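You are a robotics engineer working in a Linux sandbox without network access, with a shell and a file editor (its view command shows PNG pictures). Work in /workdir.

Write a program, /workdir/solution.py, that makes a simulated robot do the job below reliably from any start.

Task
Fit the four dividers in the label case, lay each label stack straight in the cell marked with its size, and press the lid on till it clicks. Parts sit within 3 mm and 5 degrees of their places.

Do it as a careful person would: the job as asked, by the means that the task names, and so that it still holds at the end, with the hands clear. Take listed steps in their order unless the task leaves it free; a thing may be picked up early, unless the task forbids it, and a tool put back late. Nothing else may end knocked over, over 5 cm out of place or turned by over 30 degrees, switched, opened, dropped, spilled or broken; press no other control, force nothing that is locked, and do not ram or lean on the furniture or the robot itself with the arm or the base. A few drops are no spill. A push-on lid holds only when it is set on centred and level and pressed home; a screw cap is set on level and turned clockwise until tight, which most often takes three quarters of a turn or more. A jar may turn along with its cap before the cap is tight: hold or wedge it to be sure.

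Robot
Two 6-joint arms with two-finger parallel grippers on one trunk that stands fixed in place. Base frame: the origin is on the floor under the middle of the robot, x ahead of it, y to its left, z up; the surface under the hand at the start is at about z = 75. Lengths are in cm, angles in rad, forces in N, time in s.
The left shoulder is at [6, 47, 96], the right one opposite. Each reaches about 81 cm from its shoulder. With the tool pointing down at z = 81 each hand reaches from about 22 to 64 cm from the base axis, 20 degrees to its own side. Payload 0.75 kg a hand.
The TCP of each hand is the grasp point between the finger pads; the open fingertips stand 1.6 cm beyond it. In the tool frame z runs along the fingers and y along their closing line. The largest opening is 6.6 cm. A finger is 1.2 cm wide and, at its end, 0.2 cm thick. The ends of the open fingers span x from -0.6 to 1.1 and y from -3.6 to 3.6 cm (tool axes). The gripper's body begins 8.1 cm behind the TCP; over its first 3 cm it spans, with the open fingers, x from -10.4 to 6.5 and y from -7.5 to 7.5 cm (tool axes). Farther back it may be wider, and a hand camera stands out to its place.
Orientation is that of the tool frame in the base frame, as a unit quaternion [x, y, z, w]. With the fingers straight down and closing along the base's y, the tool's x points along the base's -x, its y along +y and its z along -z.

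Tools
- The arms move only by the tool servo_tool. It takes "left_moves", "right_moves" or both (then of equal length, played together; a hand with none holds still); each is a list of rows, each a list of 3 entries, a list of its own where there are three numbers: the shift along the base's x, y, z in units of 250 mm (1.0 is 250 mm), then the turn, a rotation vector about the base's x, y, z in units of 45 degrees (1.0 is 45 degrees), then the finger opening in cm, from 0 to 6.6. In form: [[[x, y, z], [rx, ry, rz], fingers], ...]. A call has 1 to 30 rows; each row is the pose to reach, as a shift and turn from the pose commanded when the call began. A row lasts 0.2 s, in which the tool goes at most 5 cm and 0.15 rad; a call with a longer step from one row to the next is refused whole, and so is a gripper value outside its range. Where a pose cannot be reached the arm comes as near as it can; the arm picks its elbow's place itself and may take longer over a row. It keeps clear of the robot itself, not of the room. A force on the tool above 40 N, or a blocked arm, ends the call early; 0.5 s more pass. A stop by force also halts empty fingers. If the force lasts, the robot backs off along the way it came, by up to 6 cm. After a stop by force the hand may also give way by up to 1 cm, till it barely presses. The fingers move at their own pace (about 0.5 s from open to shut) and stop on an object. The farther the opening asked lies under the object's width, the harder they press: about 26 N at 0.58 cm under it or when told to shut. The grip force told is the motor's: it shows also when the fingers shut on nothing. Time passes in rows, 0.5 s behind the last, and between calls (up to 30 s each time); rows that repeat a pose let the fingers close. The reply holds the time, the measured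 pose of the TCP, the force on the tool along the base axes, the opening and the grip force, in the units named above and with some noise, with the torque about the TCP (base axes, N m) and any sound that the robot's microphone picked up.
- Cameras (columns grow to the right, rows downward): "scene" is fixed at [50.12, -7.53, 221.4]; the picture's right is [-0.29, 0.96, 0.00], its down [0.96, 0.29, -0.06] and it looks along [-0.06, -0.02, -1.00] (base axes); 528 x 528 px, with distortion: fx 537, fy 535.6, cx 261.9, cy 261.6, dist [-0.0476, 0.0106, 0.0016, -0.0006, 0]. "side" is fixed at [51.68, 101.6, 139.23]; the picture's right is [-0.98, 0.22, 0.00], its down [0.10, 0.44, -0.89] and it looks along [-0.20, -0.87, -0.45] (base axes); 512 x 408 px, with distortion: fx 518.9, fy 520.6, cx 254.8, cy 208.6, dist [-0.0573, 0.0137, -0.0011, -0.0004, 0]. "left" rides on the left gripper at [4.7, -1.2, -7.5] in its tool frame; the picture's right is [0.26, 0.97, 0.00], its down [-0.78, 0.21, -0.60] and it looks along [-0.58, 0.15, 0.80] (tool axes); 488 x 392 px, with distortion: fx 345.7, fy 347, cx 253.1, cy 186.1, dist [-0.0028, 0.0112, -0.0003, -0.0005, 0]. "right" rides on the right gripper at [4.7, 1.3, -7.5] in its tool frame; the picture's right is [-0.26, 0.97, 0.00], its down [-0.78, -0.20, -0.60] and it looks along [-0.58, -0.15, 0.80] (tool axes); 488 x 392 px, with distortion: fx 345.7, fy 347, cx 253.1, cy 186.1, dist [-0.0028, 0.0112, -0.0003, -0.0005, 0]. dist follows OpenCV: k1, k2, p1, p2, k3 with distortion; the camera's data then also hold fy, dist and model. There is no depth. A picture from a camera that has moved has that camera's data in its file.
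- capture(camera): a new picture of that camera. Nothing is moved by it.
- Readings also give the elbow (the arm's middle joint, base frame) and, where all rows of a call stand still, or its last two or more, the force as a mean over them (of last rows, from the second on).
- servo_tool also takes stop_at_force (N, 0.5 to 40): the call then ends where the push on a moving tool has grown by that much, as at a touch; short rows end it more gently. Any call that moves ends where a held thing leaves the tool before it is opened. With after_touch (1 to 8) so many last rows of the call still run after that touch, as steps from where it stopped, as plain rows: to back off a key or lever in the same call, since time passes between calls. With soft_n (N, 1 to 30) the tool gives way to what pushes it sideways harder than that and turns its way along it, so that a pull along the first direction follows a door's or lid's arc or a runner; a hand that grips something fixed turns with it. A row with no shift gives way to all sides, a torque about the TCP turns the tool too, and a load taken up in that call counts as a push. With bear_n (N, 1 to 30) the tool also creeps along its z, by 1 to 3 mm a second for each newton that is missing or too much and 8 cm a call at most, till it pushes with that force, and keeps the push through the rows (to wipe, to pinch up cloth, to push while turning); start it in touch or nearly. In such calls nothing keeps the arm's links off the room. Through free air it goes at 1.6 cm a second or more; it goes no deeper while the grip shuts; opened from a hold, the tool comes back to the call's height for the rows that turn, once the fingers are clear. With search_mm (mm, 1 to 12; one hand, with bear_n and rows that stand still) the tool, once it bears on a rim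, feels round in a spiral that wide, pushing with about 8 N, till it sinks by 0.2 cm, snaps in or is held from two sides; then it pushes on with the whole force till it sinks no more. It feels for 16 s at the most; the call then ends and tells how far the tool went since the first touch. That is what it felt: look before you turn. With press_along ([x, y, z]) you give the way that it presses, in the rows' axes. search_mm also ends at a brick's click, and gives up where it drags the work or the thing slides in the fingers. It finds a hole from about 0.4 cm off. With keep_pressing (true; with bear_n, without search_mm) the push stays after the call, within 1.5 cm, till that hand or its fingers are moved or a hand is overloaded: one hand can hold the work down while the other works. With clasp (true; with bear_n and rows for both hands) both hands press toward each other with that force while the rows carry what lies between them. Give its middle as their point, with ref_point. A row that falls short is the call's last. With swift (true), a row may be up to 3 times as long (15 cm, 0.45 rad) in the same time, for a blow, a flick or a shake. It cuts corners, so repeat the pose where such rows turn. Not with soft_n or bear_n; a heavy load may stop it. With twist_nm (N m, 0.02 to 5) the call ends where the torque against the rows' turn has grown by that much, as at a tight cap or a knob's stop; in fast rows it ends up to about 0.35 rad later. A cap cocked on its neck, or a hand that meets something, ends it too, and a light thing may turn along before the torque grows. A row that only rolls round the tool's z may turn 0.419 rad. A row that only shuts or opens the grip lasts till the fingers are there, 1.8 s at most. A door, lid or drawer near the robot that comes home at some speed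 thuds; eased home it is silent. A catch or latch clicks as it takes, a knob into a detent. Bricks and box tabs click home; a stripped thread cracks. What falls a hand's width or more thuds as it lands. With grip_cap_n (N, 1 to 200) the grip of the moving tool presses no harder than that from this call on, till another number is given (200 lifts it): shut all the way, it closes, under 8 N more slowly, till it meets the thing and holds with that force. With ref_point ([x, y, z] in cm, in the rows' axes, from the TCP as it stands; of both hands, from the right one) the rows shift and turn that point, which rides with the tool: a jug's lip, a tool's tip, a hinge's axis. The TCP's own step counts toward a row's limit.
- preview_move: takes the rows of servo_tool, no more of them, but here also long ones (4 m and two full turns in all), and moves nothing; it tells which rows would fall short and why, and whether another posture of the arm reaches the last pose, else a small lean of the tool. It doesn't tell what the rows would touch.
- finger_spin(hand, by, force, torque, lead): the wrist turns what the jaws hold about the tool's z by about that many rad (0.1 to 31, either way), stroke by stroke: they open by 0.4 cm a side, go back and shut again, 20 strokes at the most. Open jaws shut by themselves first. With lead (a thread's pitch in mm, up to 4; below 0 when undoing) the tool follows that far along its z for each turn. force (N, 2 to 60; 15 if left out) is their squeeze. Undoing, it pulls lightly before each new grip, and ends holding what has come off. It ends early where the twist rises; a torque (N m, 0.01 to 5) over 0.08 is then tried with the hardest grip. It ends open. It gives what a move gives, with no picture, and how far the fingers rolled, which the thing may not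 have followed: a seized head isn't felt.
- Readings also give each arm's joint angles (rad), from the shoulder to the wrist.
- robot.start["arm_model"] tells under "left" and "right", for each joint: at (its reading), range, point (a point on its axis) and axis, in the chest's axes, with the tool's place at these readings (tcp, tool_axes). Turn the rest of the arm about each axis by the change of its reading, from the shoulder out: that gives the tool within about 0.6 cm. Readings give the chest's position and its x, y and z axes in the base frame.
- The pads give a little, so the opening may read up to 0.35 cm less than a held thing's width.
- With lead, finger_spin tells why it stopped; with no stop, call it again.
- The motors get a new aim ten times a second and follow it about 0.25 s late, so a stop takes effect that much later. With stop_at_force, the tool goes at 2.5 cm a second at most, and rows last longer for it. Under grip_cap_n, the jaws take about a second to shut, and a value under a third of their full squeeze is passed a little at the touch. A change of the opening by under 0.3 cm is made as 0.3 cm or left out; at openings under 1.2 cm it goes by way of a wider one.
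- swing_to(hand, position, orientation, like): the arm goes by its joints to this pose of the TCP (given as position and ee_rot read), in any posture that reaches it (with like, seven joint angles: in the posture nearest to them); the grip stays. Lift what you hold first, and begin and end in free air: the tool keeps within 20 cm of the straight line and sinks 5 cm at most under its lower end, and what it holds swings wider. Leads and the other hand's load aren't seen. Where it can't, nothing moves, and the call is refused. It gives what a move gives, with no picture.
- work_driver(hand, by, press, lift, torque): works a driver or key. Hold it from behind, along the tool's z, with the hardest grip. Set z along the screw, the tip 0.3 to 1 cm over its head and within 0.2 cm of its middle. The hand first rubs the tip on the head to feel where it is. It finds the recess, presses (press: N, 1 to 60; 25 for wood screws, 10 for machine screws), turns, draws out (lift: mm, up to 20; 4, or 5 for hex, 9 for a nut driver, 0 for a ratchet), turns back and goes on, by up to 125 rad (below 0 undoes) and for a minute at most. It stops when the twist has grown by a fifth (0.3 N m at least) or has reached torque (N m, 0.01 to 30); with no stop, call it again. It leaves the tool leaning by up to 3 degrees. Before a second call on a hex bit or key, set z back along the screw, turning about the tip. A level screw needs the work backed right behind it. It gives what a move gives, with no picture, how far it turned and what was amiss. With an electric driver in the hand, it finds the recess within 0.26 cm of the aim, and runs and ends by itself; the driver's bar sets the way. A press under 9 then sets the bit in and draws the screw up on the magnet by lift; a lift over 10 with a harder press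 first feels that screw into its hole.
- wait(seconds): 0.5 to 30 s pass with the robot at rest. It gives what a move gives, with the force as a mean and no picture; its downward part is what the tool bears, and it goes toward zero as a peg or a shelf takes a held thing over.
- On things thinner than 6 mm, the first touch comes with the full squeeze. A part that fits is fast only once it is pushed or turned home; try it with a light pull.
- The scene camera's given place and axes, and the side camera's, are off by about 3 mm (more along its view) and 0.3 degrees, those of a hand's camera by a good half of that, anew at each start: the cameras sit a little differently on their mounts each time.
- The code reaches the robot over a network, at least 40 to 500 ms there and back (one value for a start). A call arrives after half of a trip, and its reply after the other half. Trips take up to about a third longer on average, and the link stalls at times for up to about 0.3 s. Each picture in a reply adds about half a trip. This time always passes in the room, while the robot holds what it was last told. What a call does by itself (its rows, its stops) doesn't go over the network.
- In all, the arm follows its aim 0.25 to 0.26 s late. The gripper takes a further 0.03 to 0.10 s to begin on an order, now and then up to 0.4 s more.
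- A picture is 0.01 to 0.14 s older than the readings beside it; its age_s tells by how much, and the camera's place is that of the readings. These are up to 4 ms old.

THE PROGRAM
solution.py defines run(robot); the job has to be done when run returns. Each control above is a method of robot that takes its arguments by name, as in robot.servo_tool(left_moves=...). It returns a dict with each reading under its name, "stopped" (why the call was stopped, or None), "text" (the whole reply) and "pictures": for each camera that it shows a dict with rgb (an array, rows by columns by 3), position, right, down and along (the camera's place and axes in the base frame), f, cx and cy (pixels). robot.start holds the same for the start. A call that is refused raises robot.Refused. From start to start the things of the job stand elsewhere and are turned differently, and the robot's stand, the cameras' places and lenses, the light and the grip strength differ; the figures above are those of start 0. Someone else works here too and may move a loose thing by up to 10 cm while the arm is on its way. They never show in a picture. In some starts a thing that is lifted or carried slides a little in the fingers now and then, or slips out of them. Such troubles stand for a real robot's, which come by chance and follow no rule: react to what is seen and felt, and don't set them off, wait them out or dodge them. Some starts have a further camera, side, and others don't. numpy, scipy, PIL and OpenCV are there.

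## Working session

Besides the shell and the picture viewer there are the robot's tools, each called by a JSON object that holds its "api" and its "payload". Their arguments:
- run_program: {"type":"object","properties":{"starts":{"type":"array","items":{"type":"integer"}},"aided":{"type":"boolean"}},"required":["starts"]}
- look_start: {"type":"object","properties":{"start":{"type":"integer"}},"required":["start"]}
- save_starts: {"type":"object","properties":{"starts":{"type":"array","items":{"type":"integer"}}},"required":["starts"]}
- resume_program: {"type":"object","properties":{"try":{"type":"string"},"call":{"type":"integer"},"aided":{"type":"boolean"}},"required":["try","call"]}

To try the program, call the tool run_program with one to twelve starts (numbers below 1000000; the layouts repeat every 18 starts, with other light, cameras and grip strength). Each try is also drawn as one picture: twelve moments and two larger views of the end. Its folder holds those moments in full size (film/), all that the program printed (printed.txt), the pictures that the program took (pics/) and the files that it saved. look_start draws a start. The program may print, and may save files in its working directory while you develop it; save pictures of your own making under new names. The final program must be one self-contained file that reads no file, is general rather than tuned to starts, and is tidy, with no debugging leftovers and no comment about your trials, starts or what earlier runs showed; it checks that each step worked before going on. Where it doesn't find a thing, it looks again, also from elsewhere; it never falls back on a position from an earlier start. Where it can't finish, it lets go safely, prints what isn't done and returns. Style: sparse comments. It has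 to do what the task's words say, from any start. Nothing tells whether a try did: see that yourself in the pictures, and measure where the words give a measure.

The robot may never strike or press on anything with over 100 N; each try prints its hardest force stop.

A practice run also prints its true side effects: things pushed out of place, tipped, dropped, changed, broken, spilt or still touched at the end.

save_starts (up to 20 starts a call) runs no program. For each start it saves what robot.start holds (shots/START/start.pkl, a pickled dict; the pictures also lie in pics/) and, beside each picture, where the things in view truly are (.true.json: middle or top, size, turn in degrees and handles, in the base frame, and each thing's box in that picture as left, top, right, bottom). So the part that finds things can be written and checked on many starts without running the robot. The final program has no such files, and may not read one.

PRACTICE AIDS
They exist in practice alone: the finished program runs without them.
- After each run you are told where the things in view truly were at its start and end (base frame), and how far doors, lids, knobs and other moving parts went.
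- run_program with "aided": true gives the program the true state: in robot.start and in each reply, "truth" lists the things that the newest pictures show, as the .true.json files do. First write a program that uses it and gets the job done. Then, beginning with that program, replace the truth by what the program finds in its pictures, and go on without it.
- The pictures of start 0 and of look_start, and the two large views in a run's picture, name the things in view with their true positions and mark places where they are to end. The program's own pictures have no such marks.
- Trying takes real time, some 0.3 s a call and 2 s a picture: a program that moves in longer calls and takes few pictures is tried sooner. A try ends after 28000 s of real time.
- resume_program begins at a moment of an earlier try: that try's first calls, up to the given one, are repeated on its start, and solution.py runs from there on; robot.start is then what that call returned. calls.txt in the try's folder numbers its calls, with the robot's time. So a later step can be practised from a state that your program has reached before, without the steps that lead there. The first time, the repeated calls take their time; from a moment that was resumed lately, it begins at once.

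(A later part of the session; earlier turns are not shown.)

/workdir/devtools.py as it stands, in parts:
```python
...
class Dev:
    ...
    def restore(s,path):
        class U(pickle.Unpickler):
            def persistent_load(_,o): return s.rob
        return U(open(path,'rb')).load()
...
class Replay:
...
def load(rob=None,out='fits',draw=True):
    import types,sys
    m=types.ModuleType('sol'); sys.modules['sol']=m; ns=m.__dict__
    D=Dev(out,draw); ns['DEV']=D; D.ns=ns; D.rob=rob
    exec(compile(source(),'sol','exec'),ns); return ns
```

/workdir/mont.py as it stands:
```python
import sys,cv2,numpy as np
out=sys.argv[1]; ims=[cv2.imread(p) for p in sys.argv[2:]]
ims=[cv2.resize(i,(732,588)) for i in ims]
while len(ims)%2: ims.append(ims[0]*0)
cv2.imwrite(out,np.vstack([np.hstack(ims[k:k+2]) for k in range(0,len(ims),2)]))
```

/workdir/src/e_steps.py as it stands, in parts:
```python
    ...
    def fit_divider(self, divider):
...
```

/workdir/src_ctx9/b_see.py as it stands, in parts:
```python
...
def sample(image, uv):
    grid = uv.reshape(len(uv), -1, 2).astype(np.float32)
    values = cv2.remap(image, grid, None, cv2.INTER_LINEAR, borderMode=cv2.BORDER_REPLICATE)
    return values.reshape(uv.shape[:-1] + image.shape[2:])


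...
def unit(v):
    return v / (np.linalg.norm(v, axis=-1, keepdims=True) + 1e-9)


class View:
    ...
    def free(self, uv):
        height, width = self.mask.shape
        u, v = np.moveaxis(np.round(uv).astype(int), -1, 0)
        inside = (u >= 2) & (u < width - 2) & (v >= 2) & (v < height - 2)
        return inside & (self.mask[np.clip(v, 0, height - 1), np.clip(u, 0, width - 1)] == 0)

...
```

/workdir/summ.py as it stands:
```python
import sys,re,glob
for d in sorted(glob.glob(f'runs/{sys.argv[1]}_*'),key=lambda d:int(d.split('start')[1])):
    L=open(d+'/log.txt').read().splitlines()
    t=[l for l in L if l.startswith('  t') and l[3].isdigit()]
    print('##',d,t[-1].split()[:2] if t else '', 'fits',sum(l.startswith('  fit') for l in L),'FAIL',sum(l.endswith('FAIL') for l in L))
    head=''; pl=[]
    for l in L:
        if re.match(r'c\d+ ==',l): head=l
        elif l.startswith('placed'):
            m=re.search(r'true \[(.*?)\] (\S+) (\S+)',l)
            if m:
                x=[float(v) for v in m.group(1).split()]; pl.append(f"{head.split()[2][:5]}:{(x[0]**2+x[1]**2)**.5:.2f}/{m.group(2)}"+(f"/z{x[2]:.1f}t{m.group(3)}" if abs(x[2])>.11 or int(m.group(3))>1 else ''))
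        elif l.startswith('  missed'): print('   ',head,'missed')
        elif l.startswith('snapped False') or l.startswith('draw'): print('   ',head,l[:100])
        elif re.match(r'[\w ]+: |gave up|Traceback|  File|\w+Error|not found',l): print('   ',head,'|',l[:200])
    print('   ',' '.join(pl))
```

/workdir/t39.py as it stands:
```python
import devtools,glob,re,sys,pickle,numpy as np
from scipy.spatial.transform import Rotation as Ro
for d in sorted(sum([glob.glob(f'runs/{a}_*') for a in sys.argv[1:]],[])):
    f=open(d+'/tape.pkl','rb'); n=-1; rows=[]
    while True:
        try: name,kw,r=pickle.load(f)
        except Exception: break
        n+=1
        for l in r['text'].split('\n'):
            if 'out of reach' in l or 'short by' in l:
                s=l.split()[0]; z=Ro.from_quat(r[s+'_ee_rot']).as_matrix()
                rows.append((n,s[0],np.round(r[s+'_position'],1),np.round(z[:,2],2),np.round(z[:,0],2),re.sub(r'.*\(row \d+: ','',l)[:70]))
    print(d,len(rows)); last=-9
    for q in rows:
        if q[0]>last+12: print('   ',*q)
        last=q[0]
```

{"api": "run_program", "payload": {"starts": [1221,1046,301,2014], "aided": true}}

```text
start 1221: the program ran to its end; ended at 509 s after 388 calls; force stops 0; side effects: none; picture: runs/027_start1221/film.png
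truly, at the start (base frame, cm): label case middle [32.2, -1.0, 76.5], turned -91.0 degrees; long divider middle [35.4, -16.1, 76.4], turned 2.0 degrees; short divider middle [35.5, -19.6, 76.4], turned 2.0 degrees; long divider middle [35.6, -23.1, 76.4], turned 2.0 degrees; short divider middle [35.7, -26.6, 76.4], turned 2.0 degrees; label stack middle [33.7, 15.6, 76.5], turned -81.0 degrees; label stack middle [26.3, 31.4, 76.5], turned -88.0 degrees; label stack middle [39.1, 24.5, 76.5], turned -87.0 degrees; label stack middle [27.6, 15.3, 76.5], turned -92.0 degrees; label stack middle [38.5, 32.6, 76.5], turned -78.0 degrees; label stack middle [39.8, 16.2, 76.5], turned -89.0 degrees; label stack middle [32.4, 31.9, 76.5], turned -79.0 degrees; label stack middle [27.0, 23.2, 76.5], turned -81.0 degrees; label stack middle [33.1, 23.9, 76.5], turned -85.0 degrees; case lid middle [36.0, -40.2, 77.0], turned -88.0 degrees; pink rag middle [52.0, 0.7, 75.2], its own corners [[48.3, 5.8, 75.0], [47.9, -4.4, 75.1], [51.8, -6.4, 75.4], [58.6, 5.8, 75.4]], 75% lying open
truly, at the end (base frame, cm): label case middle [34.5, -0.7, 76.5], turned -94.0 degrees; long divider middle [37.0, -0.9, 76.4], turned -94.0 degrees; short divider middle [34.7, 2.3, 76.4], turned -4.0 degrees; long divider middle [31.9, -0.5, 76.4], turned -94.0 degrees; short divider middle [34.3, -3.7, 76.4], turned -4.0 degrees; label stack middle [39.9, 5.0, 76.5], turned -94.0 degrees; label stack middle [39.4, -1.0, 76.5], turned -94.0 degrees; label stack middle [39.2, -7.2, 76.5], turned -94.0 degrees; label stack middle [34.9, 5.4, 76.5], turned -94.0 degrees; label stack middle [34.4, -0.7, 76.5], turned -94.0 degrees; label stack middle [34.0, -6.9, 76.5], turned -94.0 degrees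; label stack middle [29.7, 5.7, 76.5], turned -94.0 degrees; label stack middle [29.3, -0.4, 76.5], turned -94.0 degrees; label stack middle [28.8, -6.4, 76.5], turned -94.0 degrees; case lid middle [34.5, -0.7, 79.0], turned -94.0 degrees; label stack tray middle [33.1, 23.8, 75.6], turned -85.0 degrees

start 1046: the program ran to its end; ended at 809 s after 513 calls; force stops 0; side effects: none; picture: runs/027_start1046/film.png
truly, at the start (base frame, cm): label case middle [36.3, -11.4, 76.5], turned -91.0 degrees; long divider middle [33.3, -27.2, 76.4], turned 4.0 degrees; short divider middle [33.6, -30.7, 76.4], turned 4.0 degrees; long divider middle [33.9, -34.2, 76.4], turned 4.0 degrees; short divider middle [34.2, -37.7, 76.4], turned 4.0 degrees; label stack middle [34.9, 5.5, 76.5], turned -88.0 degrees; label stack middle [29.5, 22.0, 76.5], turned -95.0 degrees; label stack middle [41.4, 13.6, 76.5], turned -94.0 degrees; label stack middle [28.8, 5.9, 76.5], turned -99.0 degrees; label stack middle [41.7, 21.7, 76.5], turned -85.0 degrees; label stack middle [41.0, 5.3, 76.5], turned -96.0 degrees; label stack middle [35.6, 21.8, 76.5], turned -86.0 degrees; label stack middle [29.2, 13.8, 76.5], turned -88.0 degrees; label stack middle [35.3, 13.7, 76.5], turned -93.0 degrees; case lid middle [35.2, -51.3, 77.0], turned -86.0 degrees; label stack tray middle [35.3, 13.7, 75.6], turned -92.0 degrees
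truly, at the end (base frame, cm): label case middle [42.4, -11.1, 76.5], turned -99.0 degrees; long divider middle [44.8, -11.5, 76.4], turned -99.0 degrees; short divider middle [42.8, -8.1, 76.4], turned -9.0 degrees; long divider middle [39.8, -10.7, 76.4], turned -99.0 degrees; short divider middle [41.9, -14.1, 76.4], turned -9.0 degrees; label stack middle [48.2, -5.9, 76.5], turned -98.0 degrees; label stack middle [47.4, -11.9, 76.5], turned -99.0 degrees; label stack middle [46.4, -17.9, 76.5], turned -99.0 degrees; label stack middle [43.2, -5.0, 76.5], turned -98.0 degrees; label stack middle [42.3, -11.1, 76.5], turned -98.0 degrees; label stack middle [41.4, -17.2, 76.5], turned -99.0 degrees; label stack middle [38.3, -4.4, 76.5], turned -99.0 degrees; label stack middle [37.3, -10.3, 76.5], turned -99.0 degrees; label stack middle [36.3, -16.3, 76.5], turned -99.0 degrees; case lid middle [42.4, -11.1, 79.0], turned -99.0 degrees; label stack tray middle [35.3, 13.7, 75.6], turned -92.0 degrees

start 301: the program ran to its end; ended at 792 s after 447 calls; force stops 0; side effects: none; picture: runs/027_start301/film.png
truly, at the start (base frame, cm): label case middle [37.9, -6.8, 76.5], turned -96.0 degrees; long divider middle [37.6, -23.1, 76.4], turned 2.0 degrees; short divider middle [37.7, -26.6, 76.4], turned 2.0 degrees; long divider middle [37.8, -30.1, 76.4], turned 2.0 degrees; short divider middle [37.9, -33.5, 76.4], turned 2.0 degrees; label stack middle [37.2, 11.7, 76.5], turned -85.0 degrees; label stack middle [30.9, 28.0, 76.5], turned -92.0 degrees; label stack middle [43.2, 20.2, 76.5], turned -91.0 degrees; label stack middle [31.1, 11.8, 76.5], turned -96.0 degrees; label stack middle [43.1, 28.3, 76.5], turned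 -82.0 degrees; label stack middle [43.3, 11.9, 76.5], turned -93.0 degrees; label stack middle [37.0, 28.1, 76.5], turned -83.0 degrees; label stack middle [31.0, 19.7, 76.5], turned -84.0 degrees; label stack middle [37.1, 20.0, 76.5], turned -89.0 degrees; case lid middle [38.4, -47.1, 77.0], turned -88.0 degrees; label stack tray middle [37.1, 20.0, 75.6], turned -89.0 degrees
truly, at the end (base frame, cm): label case middle [39.8, -7.0, 76.5], turned -98.0 degrees; long divider middle [42.3, -7.4, 76.4], turned -98.0 degrees; short divider middle [40.2, -4.0, 76.4], turned -8.0 degrees; long divider middle [37.2, -6.7, 76.4], turned -98.0 degrees; short divider middle [39.3, -10.0, 76.4], turned -8.0 degrees; label stack middle [45.7, -1.7, 76.5], turned -98.0 degrees; label stack middle [44.8, -7.8, 76.5], turned -99.0 degrees; label stack middle [44.0, -13.7, 76.5], turned -98.0 degrees; label stack middle [40.6, -1.1, 76.5], turned -98.0 degrees; label stack middle [39.8, -7.0, 76.5], turned -98.0 degrees; label stack middle [38.9, -13.0, 76.5], turned -98.0 degrees; label stack middle [35.7, -0.2, 76.5], turned -98.0 degrees; label stack middle [34.7, -6.4, 76.5], turned -98.0 degrees; label stack middle [33.8, -12.4, 76.5], turned -98.0 degrees; case lid middle [39.8, -7.0, 79.0], turned -98.0 degrees; label stack tray middle [37.1, 20.0, 75.6], turned -89.0 degrees

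start 2014: the program ran to its end; ended at 833 s after 546 calls; force stops 0; side effects: none; picture: runs/027_start2014/film.png
truly, at the start (base frame, cm): label case middle [53.3, -11.3, 76.5], turned -91.0 degrees; long divider middle [52.7, -26.2, 76.4], turned 0.0 degrees; short divider middle [52.7, -29.7, 76.4], turned 0.0 degrees; long divider middle [52.7, -33.2, 76.4], turned 0.0 degrees; short divider middle [52.7, -36.7, 76.4], turned 0.0 degrees; label stack middle [55.1, 6.1, 76.5], turned -90.0 degrees; label stack middle [50.4, 22.9, 76.5], turned -98.0 degrees; label stack middle [61.9, 14.0, 76.5], turned -96.0 degrees; label stack middle [49.0, 6.8, 76.5], turned -101.0 degrees; label stack middle [62.5, 22.0, 76.5], turned -88.0 degrees; label stack middle [61.2, 5.7, 76.5], turned -98.0 degrees; label stack middle [56.4, 22.4, 76.5], turned -88.0 degrees; label stack middle [49.7, 14.6, 76.5], turned -90.0 degrees; label stack middle [55.8, 14.3, 76.5], turned -95.0 degrees; case lid middle [52.7, -50.3, 77.0], turned -90.0 degrees; label stack tray middle [55.8, 14.3, 75.6], turned -95.0 degrees
truly, at the end (base frame, cm): label case middle [48.6, -11.3, 76.5], turned -95.0 degrees; long divider middle [51.1, -11.6, 76.4], turned -95.0 degrees; short divider middle [48.9, -8.3, 76.4], turned -5.0 degrees; long divider middle [46.1, -11.1, 76.4], turned -95.0 degrees; short divider middle [48.3, -14.4, 76.4], turned -5.0 degrees; label stack middle [54.2, -5.5, 76.5], turned -95.0 degrees; label stack middle [53.6, -11.7, 76.5], turned -96.0 degrees; label stack middle [53.2, -17.9, 76.5], turned -95.0 degrees; label stack middle [49.2, -5.2, 76.5], turned -95.0 degrees; label stack middle [48.6, -11.2, 76.5], turned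 -95.0 degrees; label stack middle [48.0, -17.3, 76.5], turned -95.0 degrees; label stack middle [44.1, -4.8, 76.5], turned -95.0 degrees; label stack middle [43.6, -10.8, 76.5], turned -95.0 degrees; label stack middle [43.1, -16.9, 76.5], turned -94.0 degrees; case lid middle [48.6, -11.3, 79.0], turned -95.0 degrees
```

```bash
cd /workdir && python summ.py 027 && python t39.py 027
```

```text
## runs/027_start301 ['t791', 'c446'] fits 129 FAIL 2
    c240 == 6XL 0 | 6XL: the 6XL is not where it was
    XL:0.15/0 S:0.10/0 5XL:0.20/1 6XL:0.17/0 XXXL:0.06/1 L:0.18/0 M:0.11/-1 4XL:0.11/0 XXL:0.10/0 lid:0.00/0
## runs/027_start1046 ['t808', 'c512'] fits 147 FAIL 8
    c96 == short divider 0 | short divider: the case is not where it was
    c123 == short divider 1 | short divider: the case is not where it was
    c183 == short divider 0 | short divider: the case is not where it was
    XL:0.18/0 S:0.10/0 5XL:0.10/0 6XL:0.03/0 XXXL:0.09/0 L:0.03/0 M:0.11/0 4XL:0.15/0 XXL:0.00/0 lid:0.00/0
## runs/027_start1221 ['t509', 'c387'] fits 123 FAIL 4
    c294 == M 0 | M: the M is not where it was
    XL:0.07/0 S:0.03/0 5XL:0.06/0 6XL:0.16/0 XXXL:0.07/0 L:0.07/0 M:0.10/0 4XL:0.05/0 XXL:0.00/0 lid:0.00/0
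## runs/027_start2014 ['t832', 'c545'] fits 149 FAIL 4
    c11 == long divider 0 draw -3.0
    c11 == long divider 0 missed
    c370 == L 0 | L: the L is not where it was
    XL:0.08/0 S:0.13/0 5XL:0.09/0 6XL:0.03/0 XXXL:0.18/0 L:0.09/0 M:0.18/-1 4XL:0.05/0 XXL:0.10/0 lid:0.00/0
runs/027_start1046 0
runs/027_start1221 0
runs/027_start2014 0
runs/027_start301 0
```

```bash
cd /workdir && awk '/^c96 ==/,/== XL 0/' runs/027_start1046/log.txt | grep -v "trim" | cut -c1-170 | head -190
```

```text
c96 == short divider 0
  t183 c98 r n37 [ 34.  -39.2  88.8] err [0.5 1.5 5.8] [-1.2  0.8  0. ] F [ 5.  1. -1.] g 6.6  
  t183 c98 l n1 [33.9 28.4 91.3] err [-1.   2.5 -2.5] [0.2 0.7 0. ] F [-2.  0.  0.] g 6.6  
  fit25 r short+short n280 share 0.90 rms 0.22 sur 1 hue 1.00 
  side true-est [-0.22  0.4 ]
  t188 c100 r n20 [ 33.9 -27.   83.1] err [ 0.9  0.9 -3.9] [-1.3  0.8  0.4] F [1. 0. 2.] g 6.6  
  t188 c100 l n1 [34.3 28.1 91.8] err [ 2.6 -0.4  2.5] [-0.1 -0.6  0.1] F [ 1. -1. -2.] g 6.6  
  fit26 r short+short n154 share 0.76 rms 0.20 sur 1 hue 1.00 
  t191 c102 r n5 [ 33.9 -31.3  80.1] err [-1.  -2.2  0.6] [-0.2  0.3 -0.1] F [1. 1. 2.] g 6.6  
  pick true-est [-0.19  0.4 ]
  t193 c103 r n1 [ 33.9 -31.   79. ] err [-1.3  0.5 -1.4] [ 0.2  0.1 -0.1] F [-1. -1.  2.] g 2.02  
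  t194 c104 r n2 [ 34.  -31.   77.6] err [-0.2  0.5  0.9] [-0.  -0.  -0.2] F [-2. -1.  2.] g 2.02  
  t196 c105 r n1 [ 34.1 -31.   77.6] err [0. 0. 0.] [0. 0. 0.] F [-2. -2.  5.] g 0.21  
  t198 c106 r n5 [ 34.1 -31.   80.8] err [0.3 0.1 2.3] [ 0.2 -0.5 -0.1] F [-1. -0. -4.] g 0.21  
  t200 c107 r n8 [35.6 -9.9 82.8] err [-0.7 -2.8 -8.5] [-0.6  0.2  0.4] F [-5. -4.  0.] g 0.21  
  fit27 r case n210 share 1.00 rms 0.17 sur 1 hue 1.00 
  held [ 1.63  1.38  5.31  0.65 -3.57  0.53] true [1.49 1.33 4.8 ] 0 4
  t202 c109 r n4 [35.7 -9.6 80.7] err [ 0.8 -0.4 -0.5] [-0.4  0.2 -0.1] F [-0. -1.  2.] g 0.21  
  t204 c110 r n2 [35.6 -9.4 79.9] err [-0.5  1.6  1.3] [ 0.3  0.1 -0.2] F [1. 0. 2.] g 0.21  
  t206 c112 r n1 [35.6 -9.4 79.9] err [-0.1  0.4  0.2] [ 0.3  0.2 -0.3] F [ 2. -1.  4.] g 0.21  
  fit28 r case n140 share 1.00 rms 0.11 sur 1 hue 0.94 
  rest [ 0.15 -0.17  0.06 -0.78 -0.5  -0.36]
  gauged [ 1.69  0.83  2.26 -0.77 -3.37 -0.39] true [1.52 0.83 1.8 ] -1 4
  t209 c114 r n6 [36.7 -9.5 80.4] err [1.8 1.4 1.9] [ 0.4  0.  -0.1] F [-6. -4.  0.] g 0.21  
  t210 c115 r n2 [36.4 -9.6 80.1] err [-1.3 -0.  -1.4] [-0.1  0.1 -0.2] F [ 5.  5. -1.] g 0.21  
  t213 c116 r n6 [37.6 -9.5 80.2] err [-1.9  1.7 -0. ] [-0.   0.2  0.2] F [-5. -4. -0.] g 0.21  
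  fit29 r case n155 share 0.69 rms 0.11 sur 2 hue 0.72 
  pushed [-0.56  0.92  2.59  0.1  -3.54  0.48] true [-0.15  0.93  2.1 ] 1 4
  case went 0.2 0.52
  t214 c118 r n2 [37.9 -9.5 80.1] err [-2.3  2.  -0.6] [-0.1  0.1  0.5] F [-6. -3.  1.] g 0.21  
  fit30 r case n152 share 0.64 rms 0.25 sur 1 hue 0.71 
  pushed [-0.51  0.86  2.53  0.11 -3.45  0.66] true [-0.05  0.84  2.  ] 1 4
  case went 0.22 1.0
  t216 c120 r n2 [38.  -9.5 80.1] err [-3.7  2.  -0.5] [-0.1  0.1  0.5] F [-5. -5.  1.] g 0.21  
  fit31 r case n153 share 0.64 rms 0.24 sur 1 hue 0.71 
  pushed [-0.04  0.88  2.54  0.13 -3.46  0.83] true [-0.15  0.83  2.  ] 1 3
  case went -0.12 1.0
  t218 c122 r n2 [36.5 -9.2 83.5] err [ 0.6  2.9 -1.3] [-0.1 -0.3  0.3] F [ 4.  4. -2.] g 0.21  
  fit32 r case n232 share 0.50 rms 0.33 sur 2 hue 0.65 FAIL
  fit33 r case n231 share 0.57 rms 0.33 sur 0 hue 0.65 FAIL
short divider: the case is not where it was
  (trouble at call 123 )
c123 == short divider 1
  t225 c124 l n9 [ 12.2  22.5 100. ] err [1.8 1.6 2.5] [-0.  -0.7 -0.2] F [ 1. -0. -2.] g 6.6  
  t225 c124 r n20 [ 12.2 -22.2 101. ] err [ 2.3  1.4 12.6] [-1.3 -1.4  0.4] F [2. 3. 1.] g 0.21  
case 0.77 [ 37.25 -11.5 ] -3.0
rack 0.55 [ 35.25 -42.75] 0.0
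  t230 c126 r n17 [37.1 -9.8 82.4] err [ -1.7  -3.2 -12. ] [-1.4  1.3 -0.1] F [-5. -4.  0.] g 0.21  
  fit34 r case n209 share 1.00 rms 0.15 sur 1 hue 1.00 
  held [ 1.95  1.31  4.97  1.43 -4.66  1.07] true [0.82 1.3  4.2 ] 1 5
  t233 c128 r n4 [37.4 -9.5 80.9] err [-0.3 -0.   1.1] [0.1 0.1 0.2] F [1. 1. 1.] g 0.21  
  t234 c129 r n3 [37.4 -9.5 79.8] err [-0.7 -0.1  0.2] [ 0.1  0.  -0.3] F [3. 1. 5.] g 0.21  
  t237 c131 r n1 [37.5 -9.6 79.8] err [ 0.6 -0.1  0.1] [ 0.3  0.1 -0.4] F [2. 2. 7.] g 0.21  
  fit35 r case n140 share 1.00 rms 0.12 sur 0 hue 1.00 
  rest [ 0.01  0.   -0.01 -0.4  -0.23 -0.68]
  gauged [ 1.55  1.    2.25 -0.38 -3.37 -0.69] true [0.44 1.08 1.7 ] -1 4
  t239 c133 r n5 [38.1 -9.5 80. ] err [-2.4  1.2 -0.8] [-0.2 -0.  -0.3] F [-6. -4.  1.] g 0.21  
  t241 c134 r n5 [39.6 -9.5 80.1] err [ 1.1  1.5 -0.4] [-0.1  0.2 -0.2] F [-7. -5.  1.] g 0.21  
  fit36 r case n152 share 0.44 rms 0.47 sur 16 hue 0.71 FAIL
  fit37 r case n149 share 0.54 rms 0.24 sur 1 hue 0.64 FAIL
short divider: the case is not where it was
  (trouble at call 135 )
c135 == short divider 2
  t246 c136 r n6 [39.9 -9.6 83.9] err [ 2.8 -0.2 -2. ] [-0.   0.3 -0.1] F [ 0.  1. -3.] g 0.21  
  t251 c137 l n1 [12.1 22.1 99.4] err [ 0.8 -2.  -3.9] [0.9 0.2 0.2] F [0. 0. 1.] g 6.6  
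  t251 c137 r n20 [ 12.3 -22.2 101. ] err [ 2.5  1.1 12.6] [-1.8 -1.1  0.6] F [2. 3. 2.] g 0.21  
case 0.75 [ 39.  -11.5] -6.0
rack 0.55 [ 35.25 -42.75] -1.5
  t257 c139 r n17 [39.  -9.6 82.5] err [ -1.7  -1.7 -10.9] [-1.   1.7 -0.6] F [-5. -5.  0.] g 0.21  
  fit38 r case n206 share 1.00 rms 0.14 sur 0 hue 1.00 
  held [ 1.84  1.22  5.06  1.14 -4.97  0.1 ] true [0.7  1.21 4.3 ] 0 5
  t259 c141 r n4 [39.1 -9.6 80.8] err [-1.  -1.7  0. ] [-0.1  0.1  0.1] F [2. 1. 1.] g 0.21  
  t261 c142 r n4 [39.1 -9.4 79.8] err [-0.9  0.8  0.2] [ 0.2 -0.1  0.8] F [-4. -4.  1.] g 0.21  
  t263 c144 r n1 [39.2 -9.3 79.8] err [0.4 0.5 0.3] [ 0.1 -0.2  0.2] F [-5. -6.  2.] g 0.21  
  fit39 r case n138 share 1.00 rms 0.13 sur 0 hue 1.00 
  rest [ 0.06 -0.15  0.01 -0.29  0.17  0.97]
  gauged [ 1.6   0.85  2.25 -0.32 -3.37  0.96] true [0.44 0.78 1.8 ] 1 3
  t266 c146 r n5 [39.9 -9.4 80.2] err [-2.3  1.9  0.3] [ 0.1 -0.   0.5] F [-5. -5.  1.] g 0.21  
  t267 c147 r n1 [40.1 -9.5 80.2] err [0.  1.  0.2] [ 0. -0. -0.] F [-4. -3.  1.] g 0.21  
  t269 c148 r n4 [41.2 -9.7 80.1] err [-0.2  0.6 -0.6] [ 0.  -0.1 -0. ] F [-6. -5.  1.] g 0.21  
  fit40 r case n150 share 0.45 rms 0.48 sur 9 hue 0.71 FAIL
  fit41 r case n151 share 0.67 rms 0.10 sur 2 hue 0.73 
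  pushed [ 0.43  1.1   2.53  0.04 -3.23  2.42] true [-0.1   1.11  2.1 ] 2 3
  case went -0.98 -0.46
  t272 c150 r n2 [39.8 -9.2 83.5] err [ 0.6  2.  -1.4] [-0.2 -0.3  0.3] F [ 6.  5. -2.] g 0.21  
  fit42 r case n218 share 0.69 rms 0.17 sur 5 hue 0.66 
  held [ 1.66  0.87  5.93  0.17 -3.15  0.28] true [1.56 0.87 5.5 ] 0 3
  t275 c152 r n5 [40.  -9.5 81. ] err [ 2.2 -2.2  1.5] [-0.1 -0.  -0.3] F [ 0. -0.  1.] g 0.21  
  t276 c153 r n3 [39.6 -9.3 79.8] err [-1.8 -0.2  0.1] [-0.2  0.3 -0.1] F [-0. -2.  3.] g 0.21  
  t279 c155 r n1 [39.6 -9.3 79.8] err [-0.   0.1  0.2] [ 0.1  0.1 -0.1] F [4. 1. 9.] g 0.21  
  fit43 r case n145 share 0.66 rms 0.13 sur 0 hue 0.63 
  rest [ 0.19  0.    0.01 -0.37 -0.51 -0.37]
  gauged [ 1.73  1.    2.26 -0.35 -3.37 -0.38] true [1.53 1.06 1.8 ] 0 4
  t281 c157 r n6 [40.5 -9.4 80.1] err [-2.   1.2 -0.2] [ 0.3 -0.1 -0.3] F [-6. -5.  1.] g 0.21  
  t283 c158 r n5 [41.8 -9.6 80.1] err [-1.2  0.7 -1.1] [-0.2  0.3  0.4] F [-7. -6.  2.] g 0.21  
  fit44 r case n153 share 0.63 rms 0.15 sur 2 hue 0.82 
  pushed [-0.2   1.01  2.48  0.24 -3.66  1.1 ] true [-0.05  1.01  2.  ] 1 4
  case went -0.22 0.17
  t286 c160 r n6 [41.4 -8.6 80.2] err [ 2.2 -0.9 -0.7] [-0.1 -0.1  0.3] F [ 6.  5. -1.] g 0.21  
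  t288 c161 r n4 [42.1 -8.8 80.2] err [-2.6 -0.9 -0.8] [-0.1  0.1  0.2] F [-7. -6.  1.] g 0.21  
  fit45 r case n149 share 0.66 rms 0.22 sur 1 hue 0.68 
  pushed [-0.36  0.19  2.63  0.15 -2.78  0.35] true [-0.1   0.19  2.2 ] 0 3
  case went 0.06 0.32
  t290 c163 r n2 [42.4 -8.7 80.2] err [-2.4  0.4 -0.5] [-0.1  0.2  0.3] F [-8. -5.  2.] g 0.21  
  fit46 r case n148 share 0.64 rms 0.19 sur 2 hue 0.68 
  pushed [-0.05  0.07  2.62  0.19 -2.88  0.62] true [-0.19  0.07  2.2 ] 0 3
  case went -0.25 0.32
  t294 c166 r n6 [42.3 -8.7 79.6] err [-2.4 -0.3 -1.9] [0.  0.4 0.2] F [ 8.  7. -2.] g 0.21  
  fit47 r case n142 share 0.63 rms 0.18 sur 1 hue 0.67 
  level [ 0.12  0.09  1.98  0.07 -0.46  0.35] true [0.03 0.01 1.9 ] 0 1
  t297 c169 r n3 [42.4 -8.6 79.4] err [-0.5  0.5  0.7] [-0.1 -0.1  0. ] F [1. 1. 1.] g 0.21  
  t306 c176 r n1 [42.3 -8.6 78.8] err [-1.2  0.3 -1. ] [-0.3  0.1 -0. ] F [-5. -5.  0.] g 0.21  
  t307 c177 r n2 [42.2 -8.7 78.3] err [-2.4 -0.3 -2.2] [-0.2  0.5  0. ] F [2. 2. 2.] g 0.21  
  t308 c178 r n2 [42.3 -8.7 77.9] err [-1.7 -0.6 -1.9] [-0.2  0.4  0.1] F [-6. -5.  1.] g 0.21  
  t310 c179 r n2 [42.4 -8.7 77.7] err [-0.6  0.1  1.5] [-0.   0.1  0.1] F [-1. -2.  2.] g 0.21  
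  down [-0.04 -0.09 -0.04 -0.33  0.05 -0.03] [ 4.2  3.2 12.5]
  t312 c181 r n1 [42.5 -8.6 77.6] err [0.2 0.2 0.1] [-0. -0. -0.] F [-6. -6.  3.] g 0.21  
  t314 c182 r n1 [42.5 -8.6 77.6] err [0. 0. 0.] [0. 0. 0.] F [-4. -4.  1.] g 1.31  
  t316 c183 r n5 [42.4 -8.6 80.2] err [-1.  -0.1 -3.4] [-0.2  0.4  0.1] F [ 0.  1. -4.] g 1.31  
c183 == short divider 0
  t322 c184 r n27 [ 35.6 -45.6  89.7] err [ 0.7  3.7 14.6] [0.4 2.4 0.2] F [5. 1. 0.] g 6.6  
  t322 c184 l n7 [33.7 28.4 91.6] err [-2.6 -0.5  0.1] [-0.2  1.1 -0.3] F [0. 0. 1.] g 6.6  
  fit48 r short n133 share 0.52 rms 0.60 sur 12 hue 1.00 
  side true-est [0.01 0.34]
  t328 c186 r n21 [ 34.2 -34.1  83.2] err [-2.1 -2.8 -3.2] [-1.   1.1  0.8] F [ 0. -1.  2.] g 6.6  
  t328 c186 l n1 [34.  28.4 91.7] err [ 0.5 -0.8  1.9] [-0.5 -0.7  0.2] F [ 4. -2. -1.] g 6.6  
  fit49 r short n124 share 0.39 rms 0.61 sur 10 hue 1.00 
  t330 c188 r n4 [ 34.8 -38.   79.9] err [ 0.2 -0.6 -1. ] [-0.2  0.5 -0.3] F [1. 0. 2.] g 6.6  
  pick true-est [-0.37  0.42]
  t332 c189 r n1 [ 34.7 -37.9  79.2] err [-0.9 -0.2  1.1] [ 0.1 -0.2 -0.2] F [1. 0. 2.] g 2.02  
  t333 c190 r n3 [ 34.8 -37.8  77.4] err [-0.3  1.6 -1. ] [0.2 0.1 0.3] F [-3. -2.  2.] g 2.02  
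  t334 c191 r n2 [ 35.  -37.7  77.7] err [2.3 1.9 2.1] [ 0.1 -0.8 -0.1] F [ 4.  2. -4.] g 2.02  
  t336 c192 r n2 [ 34.6 -38.1  77.3] err [-2.1 -2.  -2.1] [0.  0.2 0.1] F [0. 0. 2.] g 2.02  
  t337 c193 r n2 [ 34.9 -37.9  77.6] err [0.4 0.1 0.4] [ 0.1 -0.2  0. ] F [-0.  0. -3.] g 2.02  
  t338 c194 r n1 [ 34.9 -37.8  77.7] err [0. 0. 0.] [0. 0. 0.] F [-2. -1. -1.] g 0.23  
  t340 c195 r n4 [ 35.1 -37.7  80.8] err [1.9 1.1 0.9] [-0.1 -0.3 -0.1] F [ 0. -0. -3.] g 0.21  
  t343 c196 r n9 [ 38.8 -13.3  83. ] err [-3.8 -0.2 -7.4] [-0.7  0.2  0.2] F [-4. -5.  1.] g 0.21  
  fit50 r case n176 share 0.53 rms 0.40 sur 1 hue 0.60 FAIL
  fit51 r case n176 share 0.58 rms 0.48 sur 0 hue 0.62 FAIL
short divider: the case is not where it was
  (trouble at call 197 )
c197 == short divider 1
  t349 c198 l n9 [ 12.4  22.2 100.1] err [ 3.6 -0.8  3.7] [-0.  -0.8 -0.4] F [ 0. -0. -1.] g 6.6  
  t349 c198 r n21 [ 12.8 -22.3 100.8] err [ 8.  -0.1 10.8] [-1.3 -0.8  0.2] F [1. 3. 2.] g 0.21  
case 0.71 [ 41.5 -11.5] -9.0
  t354 c200 r n17 [ 39.6 -14.   82.9] err [-5.  -5.9 -8.7] [-0.8  1.6 -0.7] F [-4. -3.  1.] g 0.21  
  fit52 r case n161 share 0.96 rms 0.20 sur 1 hue 1.00 
  held [ 2.02 -0.33  5.19  1.07 -4.71  1.08] true [ 2.26 -0.32  4.6 ] 1 5
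  t357 c202 r n4 [ 40.  -13.2  80.5] err [-1.5  1.7 -3.8] [-0.2  0.5  0.6] F [-3. -2.  1.] g 0.21  
  t358 c203 r n2 [ 40.3 -13.3  80. ] err [1.5 1.  1.1] [ 0.2 -0.5 -0. ] F [1. 0. 1.] g 0.21  
  t361 c205 r n1 [ 40.3 -13.4  79.9] err [-0.  -0.   0.1] [-0.   0.  -0.1] F [3. 1. 8.] g 0.21  
  fit53 r case n126 share 0.99 rms 0.14 sur 2 hue 1.00 
  rest [-0.11 -0.01  0.03 -0.31  0.15 -0.91]
  gauged [ 1.43 -1.01  2.24 -0.28 -3.37 -0.92] true [ 1.67 -1.03  1.8 ] -1 3
  t363 c207 r n5 [ 41.3 -13.3  80.6] err [2.1 2.7 2.7] [ 0.3 -0.4 -0.3] F [-6. -4.  1.] g 0.21  
  t364 c208 r n2 [ 40.9 -13.8  80. ] err [-1.7 -2.8 -2.6] [-0.3  0.3  0.1] F [0. 0. 1.] g 0.21  
  t366 c209 r n2 [ 41.  -13.5  80.3] err [-0.   0.2 -0.2] [ 0.  -0.1  0.1] F [-3. -3.  0.] g 0.21  
  t368 c210 r n4 [ 42.1 -13.5  80.2] err [-1.1  2.1 -0.9] [ 0.2 -0.3  0.1] F [-6. -4. -0.] g 0.21  
  fit54 r case n124 share 1.00 rms 0.14 sur 0 hue 1.00 
  pushed [-0.32 -1.18  2.49 -0.25 -3.14  0.02] true [-0.13 -1.14  2.1 ] 0 3
  case went -0.08 0.28
  t370 c212 r n2 [ 42.4 -13.6  80.3] err [-1.6  2.4  0.6] [ 0.2 -0.3  0.2] F [-6. -4.  2.] g 0.21  
  fit55 r case n138 share 0.90 rms 0.14 sur 2 hue 1.00 
  pushed [-0.04 -1.21  2.67 -0.28 -3.15 -0.33] true [-0.12 -1.24  2.2 ] 0 3
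  case went -0.31 0.28
  t372 c214 r n6 [ 41.6 -14.5  80.4] err [0.8 0.9 0.4] [ 0.2 -0.1 -0.2] F [ 6.  6. -2.] g 0.21  
  t374 c215 r n5 [ 42.5 -14.8  80.4] err [-2.3  0.2  0.3] [-0.1 -0.3  0.4] F [-6. -3.  2.] g 0.21  
  fit56 r case n123 share 1.00 rms 0.17 sur 1 hue 1.00 
  pushed [-0.05  0.02  2.71  0.02 -2.36 -0.04] true [-0.09  0.07  2.4 ] 0 2
  case went -0.27 0.0
  t377 c217 r n5 [ 42.5 -14.8  79.9] err [-0.9  0.1  0.1] [-0.1  0.   0.5] F [ 7.  5. -2.] g 0.21  
  fit57 r case n112 share 1.00 rms 0.17 sur 2 hue 1.00 
  level [-0.05  0.06  2.16  0.15 -0.    0.18] true [-0.09  0.07  2.1 ] 0 0
  t379 c219 r n4 [ 42.4 -14.9  79.6] err [-1.4 -1.2  1.9] [-0.1 -0.1  0.2] F [-2. -0.  2.] g 0.21  
  t386 c225 r n2 [ 42.4 -14.7  79.1] err [-1.1  0.5  0.5] [-0.1  0.2  0.1] F [-6. -4.  1.] g 0.21  
  t388 c226 r n2 [ 42.5 -14.7  78.7] err [-0.3  0.6  0.7] [ 0.1 -0.1  0.5] F [1. 1. 2.] g 0.21  
  t389 c227 r n2 [ 42.4 -14.7  78.3] err [-0.6  0.3  0.7] [ 0.1 -0.2  0.4] F [1. 2. 2.] g 0.21  
  t391 c228 r n4 [ 42.5 -14.7  77.8] err [0.6 0.8 2.3] [ 0.1 -0.3  0.4] F [-3. -2.  2.] g 0.21  
  down [-0.08 -0.09 -0.03 -0.39  0.24  0.17] [ 1.1  0.  12.6]
  t393 c230 r n1 [ 42.6 -14.7  77.7] err [-0.1  0.1  0.1] [-0.1  0.   0.1] F [-3. -2.  5.] g 0.21  
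  t395 c231 r n1 [ 42.6 -14.7  77.7] err [0. 0. 0.] [0. 0. 0.] F [-3. -1.  0.] g 1.31  
  t397 c232 r n5 [ 42.6 -14.7  80.6] err [ 0.  -0.7 -0.5] [-0.  -0.1  0.2] F [-1.  0. -3.] g 1.31  
c232 == XL 0
```

```bash
cd /workdir && R=runs/027_start1046/fits; python mont.py m1.png $R/028.jpg $R/029.jpg $R/031.jpg $R/033.jpg $R/037.jpg $R/051.jpg
```

```text
(no output)
```

View /workdir/m1.png

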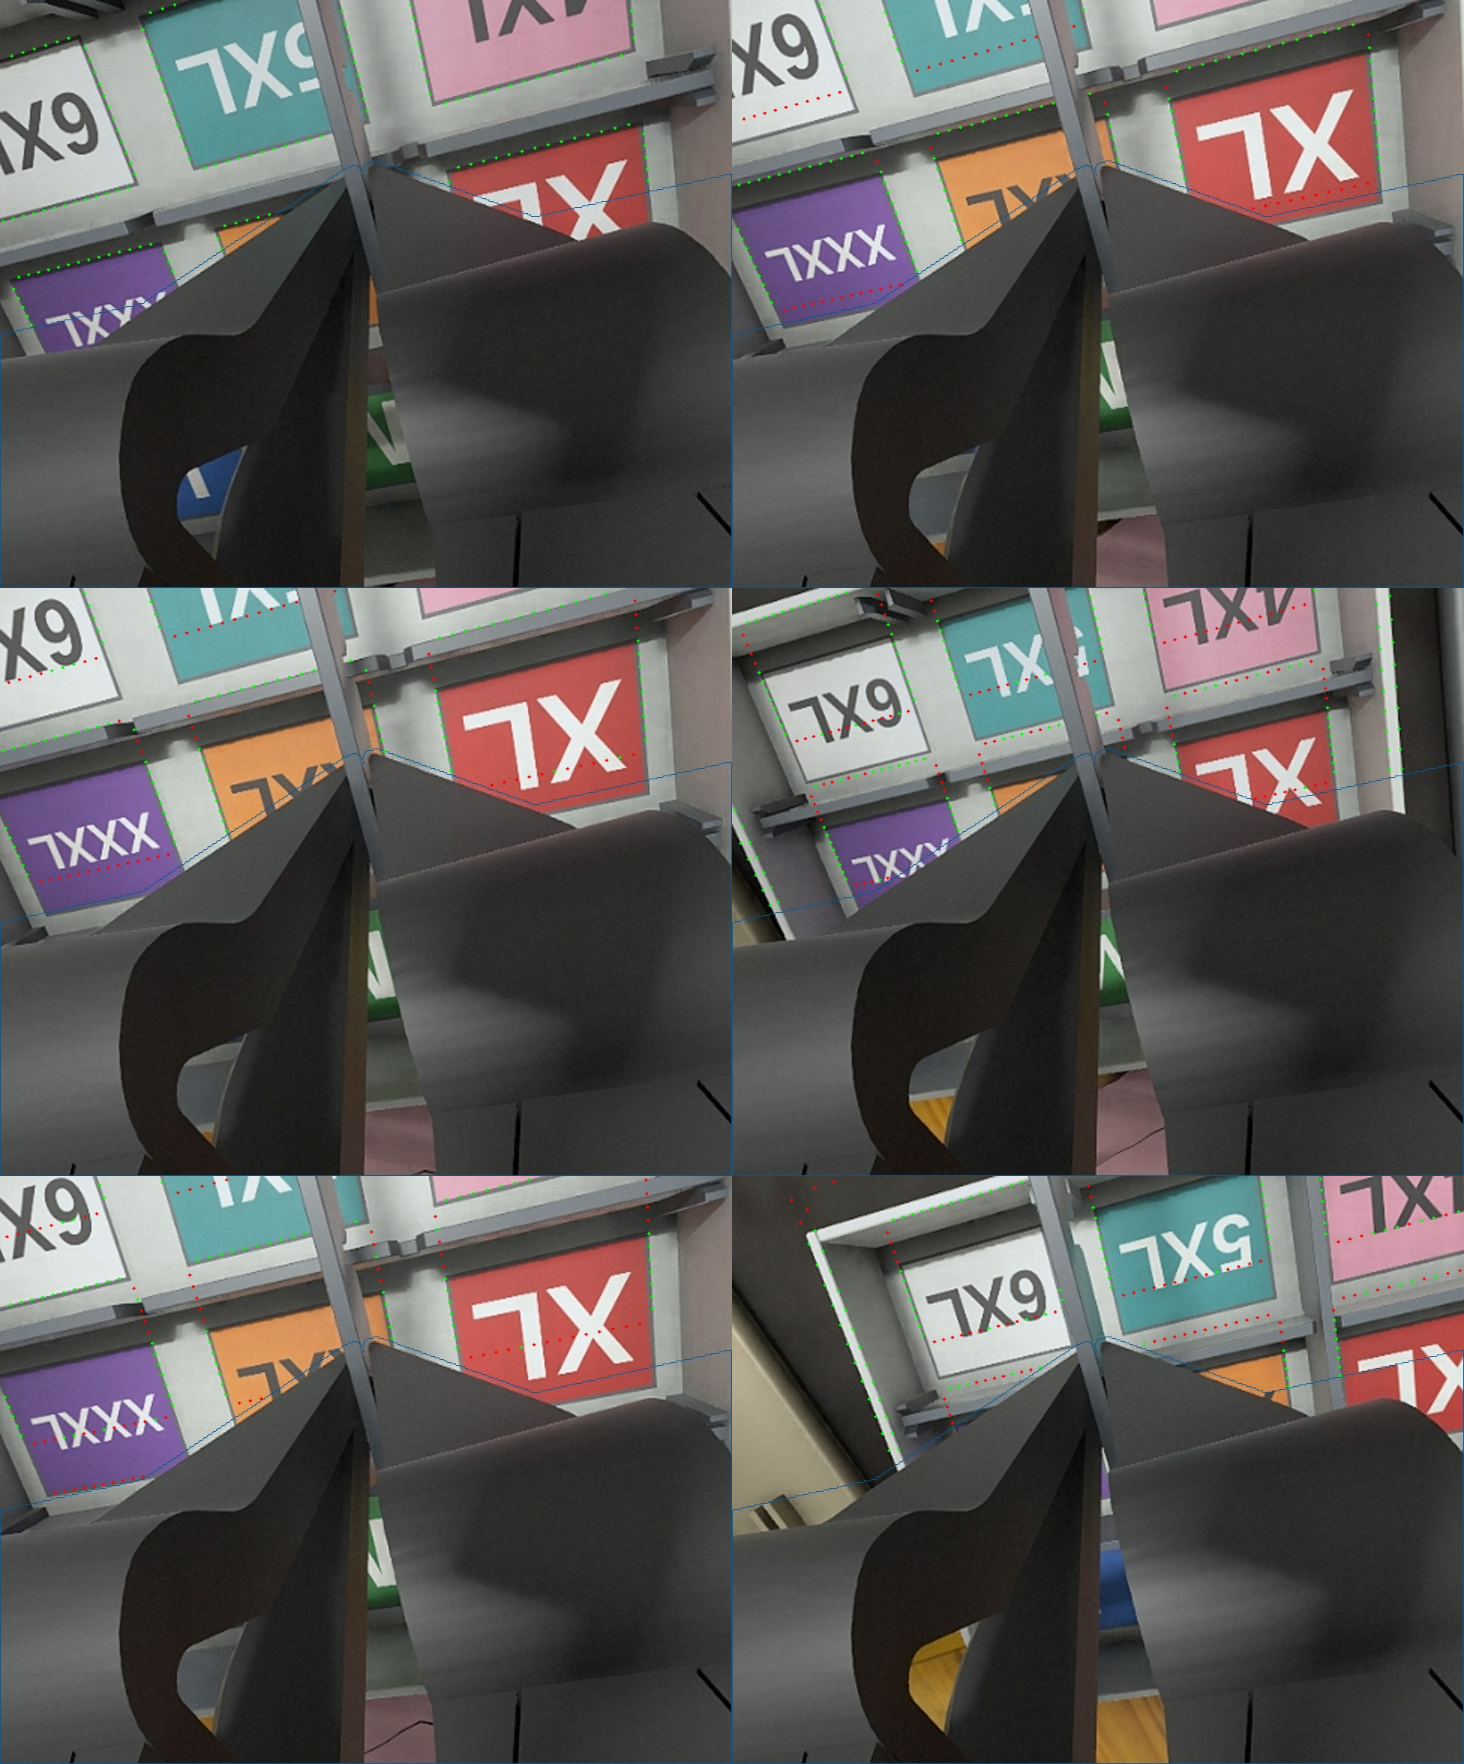

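```bash
cd /workdir && export OMP_NUM_THREADS=1 && cat > t42.py <<'EOF'
import devtools,numpy as np,cv2,sys
d='runs/027_start1046'
rob=devtools.Replay(d); ns=devtools.load(rob,'/tmp/fits'); globals().update({k:v for k,v in ns.items() if not k.startswith('__')})
DEV.quiet=True
job=DEV.restore(d+'/job96.pkl'); rob.n=96; DEV.n=24
maps=[]
def match(self, uv, normal, contrast, weight, reach):
    line = np.arange(-reach, reach + 1, 2)
    shifts = np.stack(np.meshgrid(line, line), -1).reshape(-1, 2)
    at = uv[:, None] + shifts
    step = sample(self.soft, at + 2 * normal[:, None]) - sample(self.soft, at - 2 * normal[:, None])
    along = np.maximum((step * unit(contrast)[:, None]).sum(2), 0)
    alike = along / (np.linalg.norm(step, axis=2) + 0.03)
    strong = np.minimum(along / (0.5 * np.linalg.norm(contrast, axis=1)[:, None]), 1)
    score = weight @ (strong * alike ** 4 * self.free(at)) * (1 - 0.15 * (shifts ** 2).sum(1) / reach ** 2)
    if DEV.n==28:
        m=score.reshape(len(line),-1)/weight.sum(); pk=(m==cv2.dilate(m,np.ones((5,5))))
        print('reach',reach,sorted([(round(float(m[i,j]),2),int(line[j]),int(line[i])) for i,j in zip(*np.nonzero(pk))])[::-1][:4])
    return score.max(), shifts[score.argmax()]
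View.match=match
try: job.fit_divider(job.todo[0])
except (devtools.End,Trouble) as e: print(e)
EOF
python t42.py 2>&1 | head -40
```

```text
  fit25 r short+short n280 share 0.90 rms 0.22 sur 1 hue 1.00 
  side true-est [-0.22  0.4 ]
  fit26 r short+short n154 share 0.76 rms 0.20 sur 1 hue 1.00 
  pick true-est [-0.19  0.4 ]
  fit27 r case n210 share 1.00 rms 0.17 sur 1 hue 1.00 
  held [ 1.63  1.38  5.31  0.65 -3.57  0.53] true [1.49 1.33 4.8 ] 0 4
  fit28 r case n140 share 1.00 rms 0.11 sur 1 hue 0.94 
  rest [ 0.15 -0.17  0.06 -0.78 -0.5  -0.36]
  gauged [ 1.69  0.83  2.26 -0.77 -3.37 -0.39] true [1.52 0.83 1.8 ] -1 4
reach 30 [(0.32, 2, -2), (0.3, 4, 6), (0.09, -10, 12), (0.08, -16, -6)]
reach 30 [(0.32, 6, 8), (0.31, 0, -8), (0.29, 2, -2), (0.16, -4, -20)]
reach 30 [(0.27, 4, 6), (0.24, 0, -6), (0.14, -2, -24), (0.09, -6, 10)]
reach 30 [(0.28, 4, 6), (0.24, 8, 18), (0.15, -6, -16), (0.09, 6, -20)]
reach 30 [(0.32, 2, -2), (0.3, 4, 6), (0.09, -10, 12), (0.08, -16, -6)]
reach 30 [(0.24, 0, -10), (0.24, -2, -16), (0.22, 6, 8), (0.11, -2, 10)]
  fit29 r case n155 share 0.69 rms 0.11 sur 2 hue 0.72 
  pushed [-0.56  0.92  2.59  0.1  -3.54  0.48] true [-0.15  0.93  2.1 ] 1 4
  case went 0.2 0.52
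  fit30 r case n152 share 0.64 rms 0.25 sur 1 hue 0.71 
  pushed [-0.51  0.86  2.53  0.11 -3.45  0.66] true [-0.05  0.84  2.  ] 1 4
  case went 0.22 1.0
  fit31 r case n153 share 0.64 rms 0.24 sur 1 hue 0.71 
  pushed [-0.04  0.88  2.54  0.13 -3.46  0.83] true [-0.15  0.83  2.  ] 1 3
  case went -0.12 1.0
  fit32 r case n232 share 0.50 rms 0.33 sur 2 hue 0.65 FAIL
  fit33 r case n231 share 0.57 rms 0.33 sur 0 hue 0.65 FAIL
the case is not where it was
```

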